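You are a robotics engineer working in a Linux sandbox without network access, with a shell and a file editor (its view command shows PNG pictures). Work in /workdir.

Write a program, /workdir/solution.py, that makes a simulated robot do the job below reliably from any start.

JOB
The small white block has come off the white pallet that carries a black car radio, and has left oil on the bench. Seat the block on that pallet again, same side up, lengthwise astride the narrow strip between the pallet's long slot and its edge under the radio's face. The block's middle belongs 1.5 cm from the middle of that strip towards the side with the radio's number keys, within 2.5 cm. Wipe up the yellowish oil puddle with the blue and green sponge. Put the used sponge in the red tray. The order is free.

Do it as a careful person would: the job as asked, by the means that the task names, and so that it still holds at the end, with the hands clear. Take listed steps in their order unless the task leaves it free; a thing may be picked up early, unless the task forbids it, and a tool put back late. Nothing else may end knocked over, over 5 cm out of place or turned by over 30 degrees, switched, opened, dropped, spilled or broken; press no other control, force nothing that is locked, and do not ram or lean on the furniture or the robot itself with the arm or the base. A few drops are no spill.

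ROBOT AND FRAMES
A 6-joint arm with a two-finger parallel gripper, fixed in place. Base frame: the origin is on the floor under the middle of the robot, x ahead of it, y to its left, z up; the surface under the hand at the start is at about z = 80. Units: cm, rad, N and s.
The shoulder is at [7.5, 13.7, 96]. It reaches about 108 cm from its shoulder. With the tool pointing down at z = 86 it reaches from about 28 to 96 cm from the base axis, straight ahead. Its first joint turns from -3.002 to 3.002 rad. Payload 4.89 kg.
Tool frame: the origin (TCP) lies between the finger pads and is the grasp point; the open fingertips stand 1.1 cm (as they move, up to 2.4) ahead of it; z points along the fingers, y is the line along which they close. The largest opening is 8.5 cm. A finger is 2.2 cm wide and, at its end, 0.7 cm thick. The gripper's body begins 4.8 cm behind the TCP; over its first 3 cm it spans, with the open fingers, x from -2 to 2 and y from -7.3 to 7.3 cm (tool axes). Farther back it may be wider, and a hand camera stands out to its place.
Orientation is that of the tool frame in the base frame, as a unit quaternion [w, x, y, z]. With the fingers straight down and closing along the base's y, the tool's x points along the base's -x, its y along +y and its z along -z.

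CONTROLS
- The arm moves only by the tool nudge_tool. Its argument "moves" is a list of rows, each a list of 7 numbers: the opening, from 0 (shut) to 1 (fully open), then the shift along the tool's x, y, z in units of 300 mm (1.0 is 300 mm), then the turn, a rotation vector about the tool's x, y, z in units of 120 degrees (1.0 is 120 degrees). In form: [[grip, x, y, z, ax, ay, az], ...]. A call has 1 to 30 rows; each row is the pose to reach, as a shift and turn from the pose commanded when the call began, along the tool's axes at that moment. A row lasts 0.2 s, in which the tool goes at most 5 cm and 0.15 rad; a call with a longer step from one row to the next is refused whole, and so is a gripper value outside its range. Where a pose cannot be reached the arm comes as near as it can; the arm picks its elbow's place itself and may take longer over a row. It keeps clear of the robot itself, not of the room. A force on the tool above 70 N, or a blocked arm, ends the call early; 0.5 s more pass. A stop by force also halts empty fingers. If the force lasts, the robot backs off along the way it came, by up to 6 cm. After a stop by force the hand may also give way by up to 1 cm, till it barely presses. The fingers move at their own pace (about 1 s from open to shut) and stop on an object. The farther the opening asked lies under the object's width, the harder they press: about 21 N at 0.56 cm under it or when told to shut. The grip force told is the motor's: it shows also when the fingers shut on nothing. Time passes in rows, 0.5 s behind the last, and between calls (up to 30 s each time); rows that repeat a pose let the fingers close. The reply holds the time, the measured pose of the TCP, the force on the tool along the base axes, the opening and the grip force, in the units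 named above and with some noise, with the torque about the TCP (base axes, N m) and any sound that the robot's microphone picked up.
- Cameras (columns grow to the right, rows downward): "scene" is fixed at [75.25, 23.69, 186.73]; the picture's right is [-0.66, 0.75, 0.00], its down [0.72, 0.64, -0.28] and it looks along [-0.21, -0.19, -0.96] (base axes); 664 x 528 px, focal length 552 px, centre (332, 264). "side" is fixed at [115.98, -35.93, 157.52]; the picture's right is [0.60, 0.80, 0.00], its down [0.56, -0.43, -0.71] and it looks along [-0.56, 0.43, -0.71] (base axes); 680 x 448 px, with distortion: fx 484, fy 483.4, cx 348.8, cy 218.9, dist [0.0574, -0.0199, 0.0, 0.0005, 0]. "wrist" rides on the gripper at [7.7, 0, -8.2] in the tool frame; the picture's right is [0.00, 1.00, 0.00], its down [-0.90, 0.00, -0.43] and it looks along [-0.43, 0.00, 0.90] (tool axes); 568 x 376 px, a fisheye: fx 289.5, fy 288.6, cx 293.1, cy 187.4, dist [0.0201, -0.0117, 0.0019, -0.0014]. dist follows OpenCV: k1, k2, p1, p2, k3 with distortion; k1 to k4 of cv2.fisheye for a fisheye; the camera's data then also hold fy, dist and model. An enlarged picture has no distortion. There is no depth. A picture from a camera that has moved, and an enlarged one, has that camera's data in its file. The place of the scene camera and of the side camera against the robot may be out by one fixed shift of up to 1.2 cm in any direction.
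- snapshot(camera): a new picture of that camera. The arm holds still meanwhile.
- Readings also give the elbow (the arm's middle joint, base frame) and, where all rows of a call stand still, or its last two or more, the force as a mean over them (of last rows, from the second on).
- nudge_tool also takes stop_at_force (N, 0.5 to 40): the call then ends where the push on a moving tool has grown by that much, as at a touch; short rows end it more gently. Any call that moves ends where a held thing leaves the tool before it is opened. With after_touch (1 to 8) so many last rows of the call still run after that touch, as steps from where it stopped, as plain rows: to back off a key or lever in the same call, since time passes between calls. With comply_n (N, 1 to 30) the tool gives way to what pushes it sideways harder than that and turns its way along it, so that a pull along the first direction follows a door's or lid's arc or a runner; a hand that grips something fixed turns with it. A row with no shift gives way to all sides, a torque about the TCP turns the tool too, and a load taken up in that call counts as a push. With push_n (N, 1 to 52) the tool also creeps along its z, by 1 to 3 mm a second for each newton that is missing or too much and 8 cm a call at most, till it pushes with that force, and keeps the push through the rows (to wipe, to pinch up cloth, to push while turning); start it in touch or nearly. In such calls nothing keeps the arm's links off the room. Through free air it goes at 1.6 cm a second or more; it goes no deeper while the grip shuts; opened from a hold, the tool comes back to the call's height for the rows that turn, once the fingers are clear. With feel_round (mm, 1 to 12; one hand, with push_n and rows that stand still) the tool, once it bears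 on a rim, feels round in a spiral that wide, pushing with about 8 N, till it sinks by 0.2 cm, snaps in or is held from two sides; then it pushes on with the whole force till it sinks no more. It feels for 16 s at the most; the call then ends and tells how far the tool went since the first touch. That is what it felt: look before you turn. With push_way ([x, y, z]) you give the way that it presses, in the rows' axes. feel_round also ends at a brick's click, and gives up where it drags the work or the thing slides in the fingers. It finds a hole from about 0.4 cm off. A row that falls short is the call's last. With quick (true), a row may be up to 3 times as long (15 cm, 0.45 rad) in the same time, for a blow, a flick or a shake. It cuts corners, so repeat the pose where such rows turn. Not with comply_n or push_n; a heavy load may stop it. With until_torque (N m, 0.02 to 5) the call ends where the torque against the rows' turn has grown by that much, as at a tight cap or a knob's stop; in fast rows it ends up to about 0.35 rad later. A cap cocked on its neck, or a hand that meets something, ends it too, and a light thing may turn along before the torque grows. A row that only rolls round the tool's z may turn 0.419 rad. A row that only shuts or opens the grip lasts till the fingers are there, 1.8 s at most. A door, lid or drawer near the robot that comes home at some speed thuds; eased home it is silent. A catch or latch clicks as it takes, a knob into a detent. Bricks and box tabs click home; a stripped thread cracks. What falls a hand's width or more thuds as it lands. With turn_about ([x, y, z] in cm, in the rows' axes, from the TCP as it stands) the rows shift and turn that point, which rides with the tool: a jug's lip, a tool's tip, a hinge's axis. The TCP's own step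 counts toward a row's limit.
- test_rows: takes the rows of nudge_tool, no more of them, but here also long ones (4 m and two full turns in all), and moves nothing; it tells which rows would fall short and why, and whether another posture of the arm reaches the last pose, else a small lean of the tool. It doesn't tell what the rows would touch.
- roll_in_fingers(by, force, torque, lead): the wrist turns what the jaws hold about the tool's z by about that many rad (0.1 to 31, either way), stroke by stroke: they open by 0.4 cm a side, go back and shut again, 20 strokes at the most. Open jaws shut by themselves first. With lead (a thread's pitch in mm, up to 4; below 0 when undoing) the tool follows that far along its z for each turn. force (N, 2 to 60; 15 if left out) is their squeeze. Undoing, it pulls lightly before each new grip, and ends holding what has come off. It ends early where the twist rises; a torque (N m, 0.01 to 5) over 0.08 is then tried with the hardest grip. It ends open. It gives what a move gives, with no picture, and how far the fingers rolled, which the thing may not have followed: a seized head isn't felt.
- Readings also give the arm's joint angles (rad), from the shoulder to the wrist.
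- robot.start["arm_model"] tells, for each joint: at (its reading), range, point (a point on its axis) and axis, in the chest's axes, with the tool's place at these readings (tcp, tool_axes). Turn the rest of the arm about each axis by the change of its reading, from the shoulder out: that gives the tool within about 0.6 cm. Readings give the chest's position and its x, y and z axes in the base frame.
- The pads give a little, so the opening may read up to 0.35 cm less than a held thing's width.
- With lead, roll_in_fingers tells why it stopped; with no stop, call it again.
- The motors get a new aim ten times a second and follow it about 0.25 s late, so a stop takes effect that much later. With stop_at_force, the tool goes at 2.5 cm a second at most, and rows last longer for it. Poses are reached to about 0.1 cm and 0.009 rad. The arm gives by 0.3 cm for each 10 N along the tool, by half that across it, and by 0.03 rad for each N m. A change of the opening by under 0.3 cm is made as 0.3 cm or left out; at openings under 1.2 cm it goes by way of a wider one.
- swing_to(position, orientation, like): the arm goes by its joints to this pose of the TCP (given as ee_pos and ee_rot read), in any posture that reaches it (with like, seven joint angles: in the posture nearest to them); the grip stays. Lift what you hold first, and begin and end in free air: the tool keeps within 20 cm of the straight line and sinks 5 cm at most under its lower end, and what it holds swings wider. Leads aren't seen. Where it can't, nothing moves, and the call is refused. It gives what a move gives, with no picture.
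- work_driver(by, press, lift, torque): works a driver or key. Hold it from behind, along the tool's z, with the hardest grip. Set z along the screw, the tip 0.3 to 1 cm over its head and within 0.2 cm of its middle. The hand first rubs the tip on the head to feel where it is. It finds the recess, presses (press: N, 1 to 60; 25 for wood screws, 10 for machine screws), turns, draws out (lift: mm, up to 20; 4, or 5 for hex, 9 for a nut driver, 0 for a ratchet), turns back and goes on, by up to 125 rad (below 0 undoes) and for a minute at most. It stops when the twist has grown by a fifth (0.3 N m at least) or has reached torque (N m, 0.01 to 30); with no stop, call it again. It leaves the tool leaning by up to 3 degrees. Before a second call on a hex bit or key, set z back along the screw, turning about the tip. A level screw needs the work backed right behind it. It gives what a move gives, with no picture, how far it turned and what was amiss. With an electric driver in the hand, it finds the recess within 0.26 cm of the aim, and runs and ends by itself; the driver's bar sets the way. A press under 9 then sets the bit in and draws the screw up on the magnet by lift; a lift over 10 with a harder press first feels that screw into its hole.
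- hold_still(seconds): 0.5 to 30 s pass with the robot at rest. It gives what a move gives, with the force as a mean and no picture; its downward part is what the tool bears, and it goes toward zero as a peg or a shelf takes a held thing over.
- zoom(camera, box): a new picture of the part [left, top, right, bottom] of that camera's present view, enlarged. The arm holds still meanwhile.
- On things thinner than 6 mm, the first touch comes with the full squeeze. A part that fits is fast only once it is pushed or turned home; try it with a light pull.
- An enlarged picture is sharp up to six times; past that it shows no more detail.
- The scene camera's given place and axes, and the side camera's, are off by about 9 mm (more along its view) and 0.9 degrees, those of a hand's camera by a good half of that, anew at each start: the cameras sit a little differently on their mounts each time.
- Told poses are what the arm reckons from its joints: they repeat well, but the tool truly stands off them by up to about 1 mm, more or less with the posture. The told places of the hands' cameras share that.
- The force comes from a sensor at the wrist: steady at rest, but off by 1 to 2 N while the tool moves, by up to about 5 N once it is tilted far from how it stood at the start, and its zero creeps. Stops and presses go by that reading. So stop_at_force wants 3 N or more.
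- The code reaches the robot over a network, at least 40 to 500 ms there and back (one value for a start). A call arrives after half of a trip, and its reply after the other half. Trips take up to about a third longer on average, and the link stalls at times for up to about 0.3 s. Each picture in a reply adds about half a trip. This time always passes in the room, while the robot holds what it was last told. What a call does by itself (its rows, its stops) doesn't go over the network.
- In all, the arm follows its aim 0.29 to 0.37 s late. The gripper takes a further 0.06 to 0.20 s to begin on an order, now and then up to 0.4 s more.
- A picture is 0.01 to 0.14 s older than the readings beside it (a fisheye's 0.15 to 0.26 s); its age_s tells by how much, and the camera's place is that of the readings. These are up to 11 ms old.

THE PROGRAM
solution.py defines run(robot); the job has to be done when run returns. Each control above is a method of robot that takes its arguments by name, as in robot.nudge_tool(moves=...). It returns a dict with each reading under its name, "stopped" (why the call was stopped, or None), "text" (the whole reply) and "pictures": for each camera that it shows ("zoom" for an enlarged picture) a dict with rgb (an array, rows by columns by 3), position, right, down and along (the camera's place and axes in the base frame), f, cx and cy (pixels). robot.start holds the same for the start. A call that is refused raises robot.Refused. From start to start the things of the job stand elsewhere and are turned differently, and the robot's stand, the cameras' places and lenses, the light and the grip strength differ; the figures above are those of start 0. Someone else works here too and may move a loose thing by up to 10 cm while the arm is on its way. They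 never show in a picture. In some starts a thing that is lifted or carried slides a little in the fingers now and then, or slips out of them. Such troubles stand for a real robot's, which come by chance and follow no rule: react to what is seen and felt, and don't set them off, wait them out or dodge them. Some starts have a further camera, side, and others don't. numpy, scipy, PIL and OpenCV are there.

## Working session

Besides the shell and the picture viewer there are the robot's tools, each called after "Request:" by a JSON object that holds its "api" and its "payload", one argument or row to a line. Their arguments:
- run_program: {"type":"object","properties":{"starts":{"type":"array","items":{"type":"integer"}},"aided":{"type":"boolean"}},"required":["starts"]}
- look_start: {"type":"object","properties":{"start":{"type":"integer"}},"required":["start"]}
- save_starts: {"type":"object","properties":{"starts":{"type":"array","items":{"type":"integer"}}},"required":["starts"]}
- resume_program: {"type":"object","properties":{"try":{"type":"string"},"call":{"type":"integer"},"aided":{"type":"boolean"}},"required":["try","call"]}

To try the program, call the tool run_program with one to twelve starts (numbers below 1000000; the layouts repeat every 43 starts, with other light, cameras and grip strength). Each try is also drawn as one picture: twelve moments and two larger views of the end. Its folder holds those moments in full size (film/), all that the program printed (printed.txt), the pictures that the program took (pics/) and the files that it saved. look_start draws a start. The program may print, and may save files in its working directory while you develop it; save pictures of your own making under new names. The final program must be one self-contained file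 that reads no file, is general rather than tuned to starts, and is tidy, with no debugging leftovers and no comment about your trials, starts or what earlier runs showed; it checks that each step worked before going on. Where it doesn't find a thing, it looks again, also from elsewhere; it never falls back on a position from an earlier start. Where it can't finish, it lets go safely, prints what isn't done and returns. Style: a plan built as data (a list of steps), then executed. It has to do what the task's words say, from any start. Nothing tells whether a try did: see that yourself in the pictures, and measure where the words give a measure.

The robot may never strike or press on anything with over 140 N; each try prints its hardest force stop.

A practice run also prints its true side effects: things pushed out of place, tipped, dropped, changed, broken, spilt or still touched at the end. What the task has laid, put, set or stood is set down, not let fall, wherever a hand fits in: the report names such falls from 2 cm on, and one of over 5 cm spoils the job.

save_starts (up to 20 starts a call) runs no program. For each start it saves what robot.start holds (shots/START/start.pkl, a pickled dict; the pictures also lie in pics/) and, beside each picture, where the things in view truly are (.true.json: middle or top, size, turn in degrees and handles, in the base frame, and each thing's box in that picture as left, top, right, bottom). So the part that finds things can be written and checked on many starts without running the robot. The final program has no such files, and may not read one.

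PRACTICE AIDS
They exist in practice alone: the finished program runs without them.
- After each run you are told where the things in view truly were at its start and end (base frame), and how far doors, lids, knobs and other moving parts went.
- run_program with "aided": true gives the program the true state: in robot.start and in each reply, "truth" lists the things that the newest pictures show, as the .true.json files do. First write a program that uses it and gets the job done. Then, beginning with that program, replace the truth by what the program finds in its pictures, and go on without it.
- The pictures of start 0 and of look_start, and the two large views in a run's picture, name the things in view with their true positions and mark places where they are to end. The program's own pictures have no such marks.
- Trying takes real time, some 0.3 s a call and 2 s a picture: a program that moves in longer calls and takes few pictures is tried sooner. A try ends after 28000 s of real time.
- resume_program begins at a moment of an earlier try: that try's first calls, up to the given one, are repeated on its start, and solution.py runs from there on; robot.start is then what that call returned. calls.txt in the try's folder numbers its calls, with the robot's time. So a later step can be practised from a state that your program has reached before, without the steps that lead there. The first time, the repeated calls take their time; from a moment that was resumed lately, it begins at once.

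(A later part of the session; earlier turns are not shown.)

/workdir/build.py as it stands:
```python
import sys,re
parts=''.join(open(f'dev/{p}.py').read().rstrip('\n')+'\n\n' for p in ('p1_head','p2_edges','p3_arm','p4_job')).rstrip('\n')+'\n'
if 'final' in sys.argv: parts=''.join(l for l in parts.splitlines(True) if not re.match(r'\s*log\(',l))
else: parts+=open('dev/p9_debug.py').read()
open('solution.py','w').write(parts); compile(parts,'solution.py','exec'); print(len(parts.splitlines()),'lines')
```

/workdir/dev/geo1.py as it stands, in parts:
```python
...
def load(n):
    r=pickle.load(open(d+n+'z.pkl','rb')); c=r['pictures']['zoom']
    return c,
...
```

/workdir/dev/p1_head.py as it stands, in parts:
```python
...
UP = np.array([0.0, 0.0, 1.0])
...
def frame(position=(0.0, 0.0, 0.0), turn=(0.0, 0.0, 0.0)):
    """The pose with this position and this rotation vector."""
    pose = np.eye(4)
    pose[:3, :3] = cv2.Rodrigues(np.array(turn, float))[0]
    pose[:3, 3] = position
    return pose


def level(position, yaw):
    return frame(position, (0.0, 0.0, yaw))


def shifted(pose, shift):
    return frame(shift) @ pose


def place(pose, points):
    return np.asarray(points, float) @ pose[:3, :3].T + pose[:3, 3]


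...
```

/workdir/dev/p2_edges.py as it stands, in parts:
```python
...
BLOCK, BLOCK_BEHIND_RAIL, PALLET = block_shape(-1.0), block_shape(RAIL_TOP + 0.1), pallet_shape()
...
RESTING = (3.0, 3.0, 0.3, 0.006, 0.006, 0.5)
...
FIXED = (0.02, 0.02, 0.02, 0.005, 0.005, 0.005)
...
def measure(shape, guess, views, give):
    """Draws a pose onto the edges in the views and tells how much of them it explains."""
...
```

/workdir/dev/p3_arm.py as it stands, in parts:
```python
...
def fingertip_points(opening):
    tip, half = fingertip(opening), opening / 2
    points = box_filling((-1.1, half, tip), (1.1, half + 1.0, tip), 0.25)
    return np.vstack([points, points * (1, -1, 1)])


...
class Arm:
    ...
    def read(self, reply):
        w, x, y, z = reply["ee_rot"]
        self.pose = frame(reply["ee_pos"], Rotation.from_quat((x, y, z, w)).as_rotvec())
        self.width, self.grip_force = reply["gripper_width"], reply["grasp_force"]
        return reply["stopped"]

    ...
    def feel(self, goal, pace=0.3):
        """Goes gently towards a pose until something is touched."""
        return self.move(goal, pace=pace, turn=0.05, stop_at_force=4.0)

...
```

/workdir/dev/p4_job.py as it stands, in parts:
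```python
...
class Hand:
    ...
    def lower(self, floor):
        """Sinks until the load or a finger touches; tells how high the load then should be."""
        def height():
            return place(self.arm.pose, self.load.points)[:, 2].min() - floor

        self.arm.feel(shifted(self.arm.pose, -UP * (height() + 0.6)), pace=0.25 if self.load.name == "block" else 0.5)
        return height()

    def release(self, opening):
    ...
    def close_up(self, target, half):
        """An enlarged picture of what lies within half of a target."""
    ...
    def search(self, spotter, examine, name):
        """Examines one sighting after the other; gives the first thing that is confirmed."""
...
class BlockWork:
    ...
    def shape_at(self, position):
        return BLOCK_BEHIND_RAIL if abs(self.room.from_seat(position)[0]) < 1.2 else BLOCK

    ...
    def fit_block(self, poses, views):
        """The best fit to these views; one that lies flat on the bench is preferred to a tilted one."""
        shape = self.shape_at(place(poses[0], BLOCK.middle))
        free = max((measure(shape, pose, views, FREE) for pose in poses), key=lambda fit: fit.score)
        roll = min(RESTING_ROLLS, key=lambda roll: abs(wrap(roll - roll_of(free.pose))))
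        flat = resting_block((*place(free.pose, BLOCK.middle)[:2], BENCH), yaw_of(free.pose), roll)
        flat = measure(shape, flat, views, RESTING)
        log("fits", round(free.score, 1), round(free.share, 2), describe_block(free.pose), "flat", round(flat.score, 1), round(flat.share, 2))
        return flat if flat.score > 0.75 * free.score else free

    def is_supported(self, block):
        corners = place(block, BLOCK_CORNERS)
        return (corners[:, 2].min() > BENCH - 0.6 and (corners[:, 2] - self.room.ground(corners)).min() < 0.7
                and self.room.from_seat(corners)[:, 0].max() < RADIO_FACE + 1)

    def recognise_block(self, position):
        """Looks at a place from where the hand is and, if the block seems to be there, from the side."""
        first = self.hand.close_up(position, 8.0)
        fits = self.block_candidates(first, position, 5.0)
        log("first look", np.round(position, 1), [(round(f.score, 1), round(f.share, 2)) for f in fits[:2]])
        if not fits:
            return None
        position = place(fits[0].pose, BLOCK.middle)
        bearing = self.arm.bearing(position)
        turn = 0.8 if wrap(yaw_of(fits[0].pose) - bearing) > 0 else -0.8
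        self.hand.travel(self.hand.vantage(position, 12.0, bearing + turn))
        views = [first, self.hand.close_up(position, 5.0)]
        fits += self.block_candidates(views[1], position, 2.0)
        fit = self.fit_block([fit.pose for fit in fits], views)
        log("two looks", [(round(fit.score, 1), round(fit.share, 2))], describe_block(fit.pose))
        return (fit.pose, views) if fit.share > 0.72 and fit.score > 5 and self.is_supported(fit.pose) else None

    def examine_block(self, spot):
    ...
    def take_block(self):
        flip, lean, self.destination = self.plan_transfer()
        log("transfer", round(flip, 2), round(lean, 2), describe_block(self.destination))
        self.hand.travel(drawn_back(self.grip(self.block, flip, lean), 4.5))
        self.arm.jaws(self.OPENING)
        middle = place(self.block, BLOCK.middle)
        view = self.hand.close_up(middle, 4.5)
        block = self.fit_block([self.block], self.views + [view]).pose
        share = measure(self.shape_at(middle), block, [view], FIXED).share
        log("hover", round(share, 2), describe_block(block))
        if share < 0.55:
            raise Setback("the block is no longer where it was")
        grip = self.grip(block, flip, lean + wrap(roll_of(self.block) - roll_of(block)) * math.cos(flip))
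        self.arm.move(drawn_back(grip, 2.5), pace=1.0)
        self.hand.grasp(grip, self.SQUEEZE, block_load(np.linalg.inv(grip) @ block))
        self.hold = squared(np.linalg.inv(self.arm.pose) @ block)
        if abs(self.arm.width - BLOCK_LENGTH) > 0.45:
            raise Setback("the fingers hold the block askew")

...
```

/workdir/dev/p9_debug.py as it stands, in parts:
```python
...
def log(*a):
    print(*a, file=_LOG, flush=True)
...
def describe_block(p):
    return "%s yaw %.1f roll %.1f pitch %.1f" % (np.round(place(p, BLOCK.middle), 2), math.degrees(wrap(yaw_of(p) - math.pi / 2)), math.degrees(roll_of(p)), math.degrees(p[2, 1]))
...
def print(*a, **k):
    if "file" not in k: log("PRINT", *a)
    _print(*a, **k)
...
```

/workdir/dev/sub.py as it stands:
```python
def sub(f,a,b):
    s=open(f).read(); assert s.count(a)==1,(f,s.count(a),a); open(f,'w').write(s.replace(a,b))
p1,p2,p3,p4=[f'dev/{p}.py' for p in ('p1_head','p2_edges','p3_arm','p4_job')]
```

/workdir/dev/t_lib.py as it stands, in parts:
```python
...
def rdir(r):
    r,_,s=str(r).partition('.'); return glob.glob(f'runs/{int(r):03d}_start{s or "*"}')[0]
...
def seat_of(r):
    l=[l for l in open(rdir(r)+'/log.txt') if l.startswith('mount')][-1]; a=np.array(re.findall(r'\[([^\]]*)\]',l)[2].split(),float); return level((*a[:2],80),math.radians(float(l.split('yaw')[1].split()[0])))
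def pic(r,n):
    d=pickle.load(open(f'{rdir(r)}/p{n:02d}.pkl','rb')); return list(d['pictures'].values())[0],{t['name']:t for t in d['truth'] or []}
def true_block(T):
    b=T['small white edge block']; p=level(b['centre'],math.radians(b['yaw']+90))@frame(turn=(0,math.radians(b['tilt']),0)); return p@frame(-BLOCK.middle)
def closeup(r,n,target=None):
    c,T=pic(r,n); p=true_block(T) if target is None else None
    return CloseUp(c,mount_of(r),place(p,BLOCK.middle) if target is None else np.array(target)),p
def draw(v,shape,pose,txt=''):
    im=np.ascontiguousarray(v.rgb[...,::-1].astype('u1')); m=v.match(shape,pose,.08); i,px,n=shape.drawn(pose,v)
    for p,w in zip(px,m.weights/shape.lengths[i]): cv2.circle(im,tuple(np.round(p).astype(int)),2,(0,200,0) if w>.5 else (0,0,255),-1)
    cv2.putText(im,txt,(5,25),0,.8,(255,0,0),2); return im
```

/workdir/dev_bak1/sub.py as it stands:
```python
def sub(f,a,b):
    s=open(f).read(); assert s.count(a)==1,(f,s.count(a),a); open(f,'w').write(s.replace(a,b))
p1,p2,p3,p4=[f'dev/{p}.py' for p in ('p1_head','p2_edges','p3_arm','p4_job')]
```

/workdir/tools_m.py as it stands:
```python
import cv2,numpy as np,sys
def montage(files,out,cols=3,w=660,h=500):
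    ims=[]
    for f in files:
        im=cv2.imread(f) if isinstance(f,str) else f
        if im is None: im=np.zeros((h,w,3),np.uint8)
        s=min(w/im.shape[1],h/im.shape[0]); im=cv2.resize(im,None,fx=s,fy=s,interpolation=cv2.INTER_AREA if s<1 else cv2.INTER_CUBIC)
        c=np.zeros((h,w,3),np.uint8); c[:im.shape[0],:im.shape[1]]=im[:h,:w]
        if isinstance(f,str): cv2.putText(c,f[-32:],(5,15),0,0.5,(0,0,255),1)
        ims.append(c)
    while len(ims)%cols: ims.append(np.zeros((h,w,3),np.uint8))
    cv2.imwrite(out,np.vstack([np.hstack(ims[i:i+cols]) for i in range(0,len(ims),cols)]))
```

```bash
cd /workdir && cat > digest.py <<'E'
import sys,re,glob
for r in sys.argv[1:]:
  for d in sorted(glob.glob(f'runs/{int(r):03d}_start*'),key=lambda d:int(d.split('start')[1])):
    L=[re.sub(r'np.float\d+\(([^)]*)\)',r'\1',l.rstrip()) for l in open(d+'/log.txt')]
    g=lambda p,f:[f(l) for l in L if l.startswith(p)]
    w=lambda i:(lambda l:l.split()[i])
    out=[d.split('start')[1]+':','pal',min(g('pallet',w(1)),default='-'),'err',*g('mount',w(-1)),
      '2look',*g('two looks',lambda l:'/'.join(re.findall(r'[\d.]+',l)[:2])),'hov',*g('hover',w(1)),'hold',*g('hold',lambda l:'/'.join(l.split()[1:3])),
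      'edge',*g('edge at',lambda l:re.findall(r'-?[\d.]+',l)[0]),'down',*g('set down',w(3)),'seat',*[l.split()[1]+'/'+l.split()[4] for l in L if l.startswith('seated?') and abs(float(l.split()[1]))<3],
      '| oil',*g('oil left',lambda l:l.split()[2]+'/'+l.split()[4]),'sp',min(g('sponge (',lambda l:l.split()[-2][:-1]),default='-'),'tray',min(g('tray (',lambda l:l.split()[-2][:-1]),default='-'),*g('choose reach',w(-1)),'dn',*g('sponge down',w(-1)),'look',*g('sponge looks',lambda l:l.split()[-1][:3]),'in',*g('sponge in tray',lambda l:'/'.join(l.split()[3:])),
      '| risky',*[l.split()[1]+':'+l.split()[-1] for l in L if l.startswith('choose') and float(l.split()[-1])>(1.6 if l.split()[1] in('look',) else 0.9) and not (l.startswith('choose take the block') and 1.5<float(l.split()[-1])<2.2)],'cpu',*g('cpu',lambda l:l.split()[1].split('.')[0])]
    print(' '.join(out))
E
python3 digest.py 14
```

```text
3: pal 0.85 err 0.75 2look 8.7/0.78 12.6/0.9 6.8/0.79 6.0/0.76 hov 0.92 0.96 hold 0.85/0.15 edge 0.19 down 0.1 seat 0.08/0.008 0.08/0.008 | oil 0.0/1.0 sp 0.9 tray 0.93 -0.02 dn -0.49 look 145 59. in 44.6/0.0 | risky cpu 19
6: pal 0.94 err 0.74 2look 13.3/0.94 9.8/0.93 9.7/0.93 hov 0.95 hold 0.87/0.13 edge 0.27 down 0.39 seat -0.0/0.006 0.01/0.005 | oil 0.0/1.0 sp 0.93 tray 0.92 -0.65 dn 0.43 look 61. in 50.2/0.0 | risky cpu 17
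7: pal 0.8 err 0.84 2look 12.2/0.9 9.0/0.9 8.7/0.88 hov 0.95 hold 0.84/0.11 edge 0.18 down 0.42 seat 0.04/0.005 0.06/0.005 | oil 0.0/1.0 sp 0.92 tray 0.92 -0.69 dn 0.48 look 62. in 50.3/0.0 | risky cpu 17
8: pal 0.94 err 0.71 2look 11.5/0.87 10.0/0.84 8.2/0.87 6.9/0.81 hov 0.96 0.94 hold 0.85/0.07 edge 0.16 down -0.09 0.08 seat -0.03/0.004 -0.0/0.007 | oil 0.0/1.0 sp 0.94 tray 0.91 -0.67 dn 0.43 look 60. in 50.2/0.0 | risky cpu 19
9: pal 0.89 err 0.85 2look 12.8/0.93 9.4/0.92 9.1/0.9 hov 0.96 hold 0.87/0.03 edge 0.18 down 0.41 seat -0.01/0.01 0.02/0.011 | oil 0.0/1.0 sp 0.92 tray 0.91 -0.68 dn 0.55 look 62. in 50.0/0.0 | risky cpu 16
10: pal 0.96 err 0.61 2look 12.0/0.9 8.4/0.87 8.3/0.87 hov 0.93 hold 0.84/0.11 edge 0.17 down 0.08 seat 0.08/0.005 0.08/0.004 | oil 0.0/1.0 sp 0.93 tray 0.91 0.19 dn -0.63 look 60. in 46.8/0.7 | risky cpu 16
```

```bash
cd /workdir && python3 show.py 14.3 all | grep "^PIC\|two looks\|sponge down\|sponge looks" | sed 's/ call [0-9]*//; s/(T.*//' | cut -c1-130 | awk 'NR>4'| tail -32
```

```text
PIC 5 snapshot  [(B[76.2, -1.1, 80.9], 57.0, 0), (S[72.3, 11.0, 81.6]), 
PIC 6 zoom  [(B[76.2, -1.1, 80.9], 57.0, 0), (S[72.3, 11.0, 81.6]), 
PIC 7 zoom  [(B[76.2, -1.1, 80.9], 57.0, 0), (S[72.3, 11.0, 81.6]), 
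two looks [(8.7, 0.78)] [76.27 -0.95 80.91] yaw 56.7 roll 0.1 pitch 0.2
PIC 8 zoom  [(B[76.2, -1.1, 80.9], 57.0, 0), (S[72.3, 11.0, 81.6]), 
PIC 9 snapshot  [(B[87.4, 11.4, 80.9], -15.0, 0), (S[72.3, 11.0, 81.6]), 
PIC 10 zoom  [(B[87.4, 11.4, 80.9], -15.0, 0), (S[72.3, 11.0, 81.6]), 
PIC 11 zoom  [(B[87.4, 11.4, 80.9], -15.0, 0), (S[72.3, 11.0, 81.6]), 
two looks [(12.6, 0.9)] [87.57 11.49 80.77] yaw -15.3 roll -0.4 pitch 0.0
PIC 12 zoom  [(B[87.4, 11.4, 80.9], -15.0, 0), (S[72.3, 11.0, 81.6]), 
PIC 13 zoom  [(B[91.2, 17.1, 82.7], -45.0, 0), (S[72.3, 11.0, 81.6]), 
PIC 14 snapshot  [(B[94.5, 20.2, 80.9], -45.0, 0), (S[72.3, 11.0, 81.6]), 
PIC 15 zoom  [(B[94.5, 20.2, 80.9], -45.0, 0), (S[72.3, 11.0, 81.6]), 
PIC 16 zoom  [(B[94.5, 20.2, 80.9], -45.0, 0), (S[72.3, 11.0, 81.6]), 
two looks [(6.8, 0.79)] [94.66 20.34 80.76] yaw -45.8 roll -0.0 pitch 0.0
PIC 17 snapshot  [(B[94.5, 20.2, 80.9], -45.0, 0), (S[72.3, 11.0, 81.6]), 
PIC 18 snapshot  [(B[94.5, 20.2, 80.9], -45.0, 0), (S[72.3, 11.0, 81.6]), 
PIC 19 snapshot  [(B[94.5, 20.2, 80.9], -45.0, 0), (S[72.3, 11.0, 81.6]), 
PIC 20 snapshot  [(B[94.5, 20.2, 80.9], -45.0, 0), (S[72.3, 11.0, 81.6]), 
PIC 21 snapshot  [(B[94.5, 20.2, 80.9], -45.0, 0), (S[55.8, 5.6, 83.5]), 
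PIC 22 snapshot  [(B[94.5, 20.2, 80.9], -45.0, 0), (S[95.0, -38.0, 89.8]), 
sponge down at -0.49
PIC 23 snapshot  [(B[94.5, 20.2, 80.9], -45.0, 0), (S[95.9, -36.8, 86.2]), 
sponge looks 145.875
PIC 24 snapshot  [(B[94.5, 20.2, 80.9], -45.0, 0), (S[95.0, -38.1, 82.0]), 
sponge looks 59.0
PIC 25 snapshot  [(B[94.5, 20.2, 80.9], -45.0, 0), (S[95.0, -38.1, 82.0]), 
PIC 26 snapshot  [(B[94.5, 20.2, 80.9], -45.0, 0), (S[95.0, -38.1, 82.0]), 
PIC 27 zoom  [(B[94.5, 20.2, 80.9], -45.0, 0), (S[95.0, -38.1, 82.0]), 
PIC 28 zoom  [(B[94.5, 20.2, 80.9], -45.0, 0), (S[95.0, -38.1, 82.0]), 
two looks [(6.0, 0.76)] [94.65 20.35 80.8 ] yaw -45.7 roll 0.0 pitch 0.1
```

```bash
cd /workdir && python3 - <<'E'
exec(open('dev/t_lib.py').read())
r='14.3'; ims=[]
for n in (6,7,27,28):
    v,p=closeup(r,n); S=BLOCK if n<10 else BLOCK_BEHIND_RAIL; f=measure(S,p,[v],RESTING); ims.append(cv2.resize(draw(v,S,f.pose,'%d %.2f'%(n,f.share)),(400,400)))
ims+=[np.ascontiguousarray(pic(r,n)[0]['rgb'][...,::-1]) for n in (22,23,24,25)]
montage(ims,'tmp/a.png',4,400,400)
E
```

```text
(no output)
```

View /workdir/tmp/a.png

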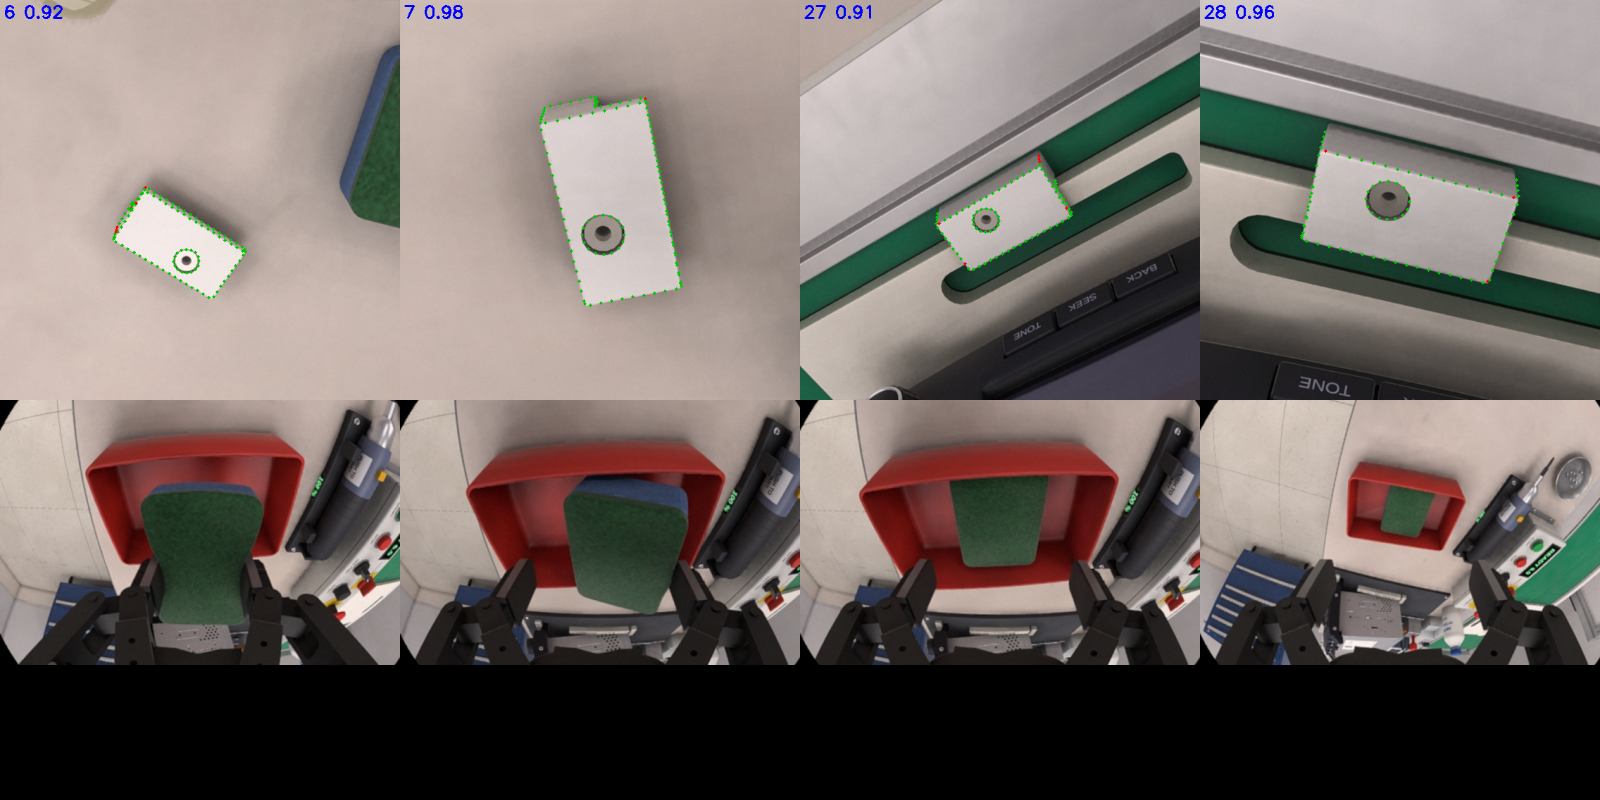

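```bash
cd /workdir && grep -h "^fits" runs/014_start*/log.txt | awk '{printf "%s/%s ", $2, $(NF-1)} END{print ""}'; cat > dev/t_x.py <<'E'
exec(open('dev/t_lib.py').read())
def pairs(r):
    L=open(rdir(r)+'/log.txt').read().splitlines(); out=[]; z=[]
    for l in L:
        if l.startswith('PIC') and 'zoom' in l: z.append(int(l.split()[1]))
        if l.startswith('two looks'):
            m=re.search(r'\] \[([^\]]*)\] yaw (\S+) roll (\S+) pitch (\S+)',l); out.append((z[-2:],np.array(m[1].split(),float),*[math.radians(float(x)) for x in m.groups()[1:]]))
    return out
for r in sys.argv[1:]:
  seat=seat_of(r); o=[]
  for (a,b),pos,yaw,roll,pitch in pairs(r):
    v1,v2=closeup(r,a,pos)[0],closeup(r,b,pos)[0]; t=true_block(pic(r,b)[1]); S=BLOCK if abs(place(np.linalg.inv(seat),pos)[0])>1.2 else BLOCK_BEHIND_RAIL
    p=level(pos,yaw+math.pi/2)@frame(turn=(pitch,0,0))@frame(turn=(0,roll,0))@frame(-BLOCK.middle)
    f=[measure(S,p,[v],FIXED) for v in (v1,v2)]
    o.append(('T' if np.linalg.norm(place(t,BLOCK.middle)-pos)<1 else 'F')+' '+','.join('%.0f/%.2f'%(x.score,x.share) for x in f))
  print(r,' | '.join(o))
E
python3 dev/t_x.py 8.0 14.3 14.7 14.8 9.3 9.4 9.5
```

```text
12.2/12.0 12.1/12.1 8.5/8.4 8.3/8.3 9.0/8.7 9.5/9.6 12.8/12.6 12.8/12.8 7.0/6.8 6.2/6.0 13.3/13.3 13.0/12.9 9.9/9.8 9.7/9.7 12.3/12.2 12.3/12.2 9.4/9.0 8.9/8.7 11.4/11.5 10.0/10.1 10.2/10.0 10.6/10.4 8.3/8.2 6.9/6.9 12.8/12.8 12.9/12.8 9.6/9.4 8.8/9.1 
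8.0 T 13/0.94,10/0.82 | F 6/0.70,1/0.29 | F 5/0.63,8/0.74 | F 3/0.63,3/0.63 | F 3/0.66,3/0.69 | F 3/0.63,5/0.73 | F -2/0.40,8/0.81 | F 2/0.55,5/0.65 | F 9/0.72,-7/0.26 | T 10/0.88,14/0.96 | T 9/0.89,9/0.94
14.3 T 12/0.90,14/0.95 | T 12/0.88,15/0.97 | T 9/0.90,10/0.95 | T 9/0.87,10/0.94
14.7 T 11/0.86,14/0.94 | T 9/0.88,10/0.94 | T 9/0.89,9/0.94
14.8 T 13/0.91,12/0.88 | T 12/0.87,12/0.94 | T 10/0.92,10/0.95 | T 9/0.89,9/0.94
9.3 T 12/0.89,14/0.96 | T 12/0.89,14/0.95 | T 13/0.91,14/0.93 | T 9/0.90,10/0.94 | T 9/0.87,10/0.93
9.4 T 12/0.90,13/0.92 | T 13/0.92,12/0.94 | T 10/0.92,10/0.95 | T 9/0.90,10/0.95
9.5 T 13/0.90,13/0.95 | T 13/0.90,12/0.94 | T 10/0.90,9/0.92 | T 9/0.88,9/0.93
```

```bash
cd /workdir && python3 - <<'E'
exec(open('dev/sub.py').read())
sub(p4,'''        fit = self.fit_block([fit.pose for fit in fits], views)
        log("two looks", [(round(fit.score, 1), round(fit.share, 2))], describe_block(fit.pose))
        return (fit.pose, views) if fit.share > 0.72 and fit.score > 5 and self.is_supported(fit.pose) else None
''','''        block = self.fit_block([fit.pose for fit in fits], views)
        share = min(self.share_shown(block, view) for view in views)
        log("two looks", round(share, 2), describe_block(block))
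        return (block, views) if share > 0.73 and self.is_supported(block) else None
''')
sub(p4,'''        return flat if flat.score > 0.75 * free.score else free
''','''        return flat.pose if flat.score > 0.75 * free.score else free.pose

    def share_shown(self, block, view):
        """How much of the edges of a block at this pose shows in a view."""
        return measure(self.shape_at(place(block, BLOCK.middle)), block, [view], FIXED).share
''')
sub(p4,'"""The best fit to these views; one that lies flat on the bench is preferred to a tilted one."""','"""The pose that best fits these views; one flat on the bench is preferred to a tilted one."""')
sub(p4,'''        middle = place(self.block, BLOCK.middle)
        view = self.hand.close_up(middle, 4.5)
        block = self.fit_block([self.block], self.views + [view]).pose
        share = measure(self.shape_at(middle), block, [view], FIXED).share
        log("hover", round(share, 2), describe_block(block))
        if share < 0.55:
''','''        view = self.hand.close_up(place(self.block, BLOCK.middle), 4.5)
        block = self.fit_block([self.block], self.views + [view])
        log("hover", round(self.share_shown(block, view), 2), describe_block(block))
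        if self.share_shown(block, view) < 0.65:
''')
sub(p4,'''        def height():
            return place(self.arm.pose, self.load.points)[:, 2].min() - floor

        self.arm.feel(shifted(self.arm.pose, -UP * (height() + 0.6)), pace=0.25 if self.load.name == "block" else 0.5)
        return height()
''','''        def height(points):
            return place(self.arm.pose, points)[:, 2].min() - floor

        depth = max(height(self.load.points) + 0.6, height(fingertip_points(self.arm.width)) - 0.5)
        self.arm.feel(shifted(self.arm.pose, -depth * UP), pace=0.25 if self.load.name == "block" else 0.5)
        return height(self.load.points)
''')
s=open('digest.py').read().replace("lambda l:'/'.join(re.findall(r'[\\d.]+',l)[:2])","w(2)"); open('digest.py','w').write(s)
E
python3 build.py
```

```text
1565 lines
```

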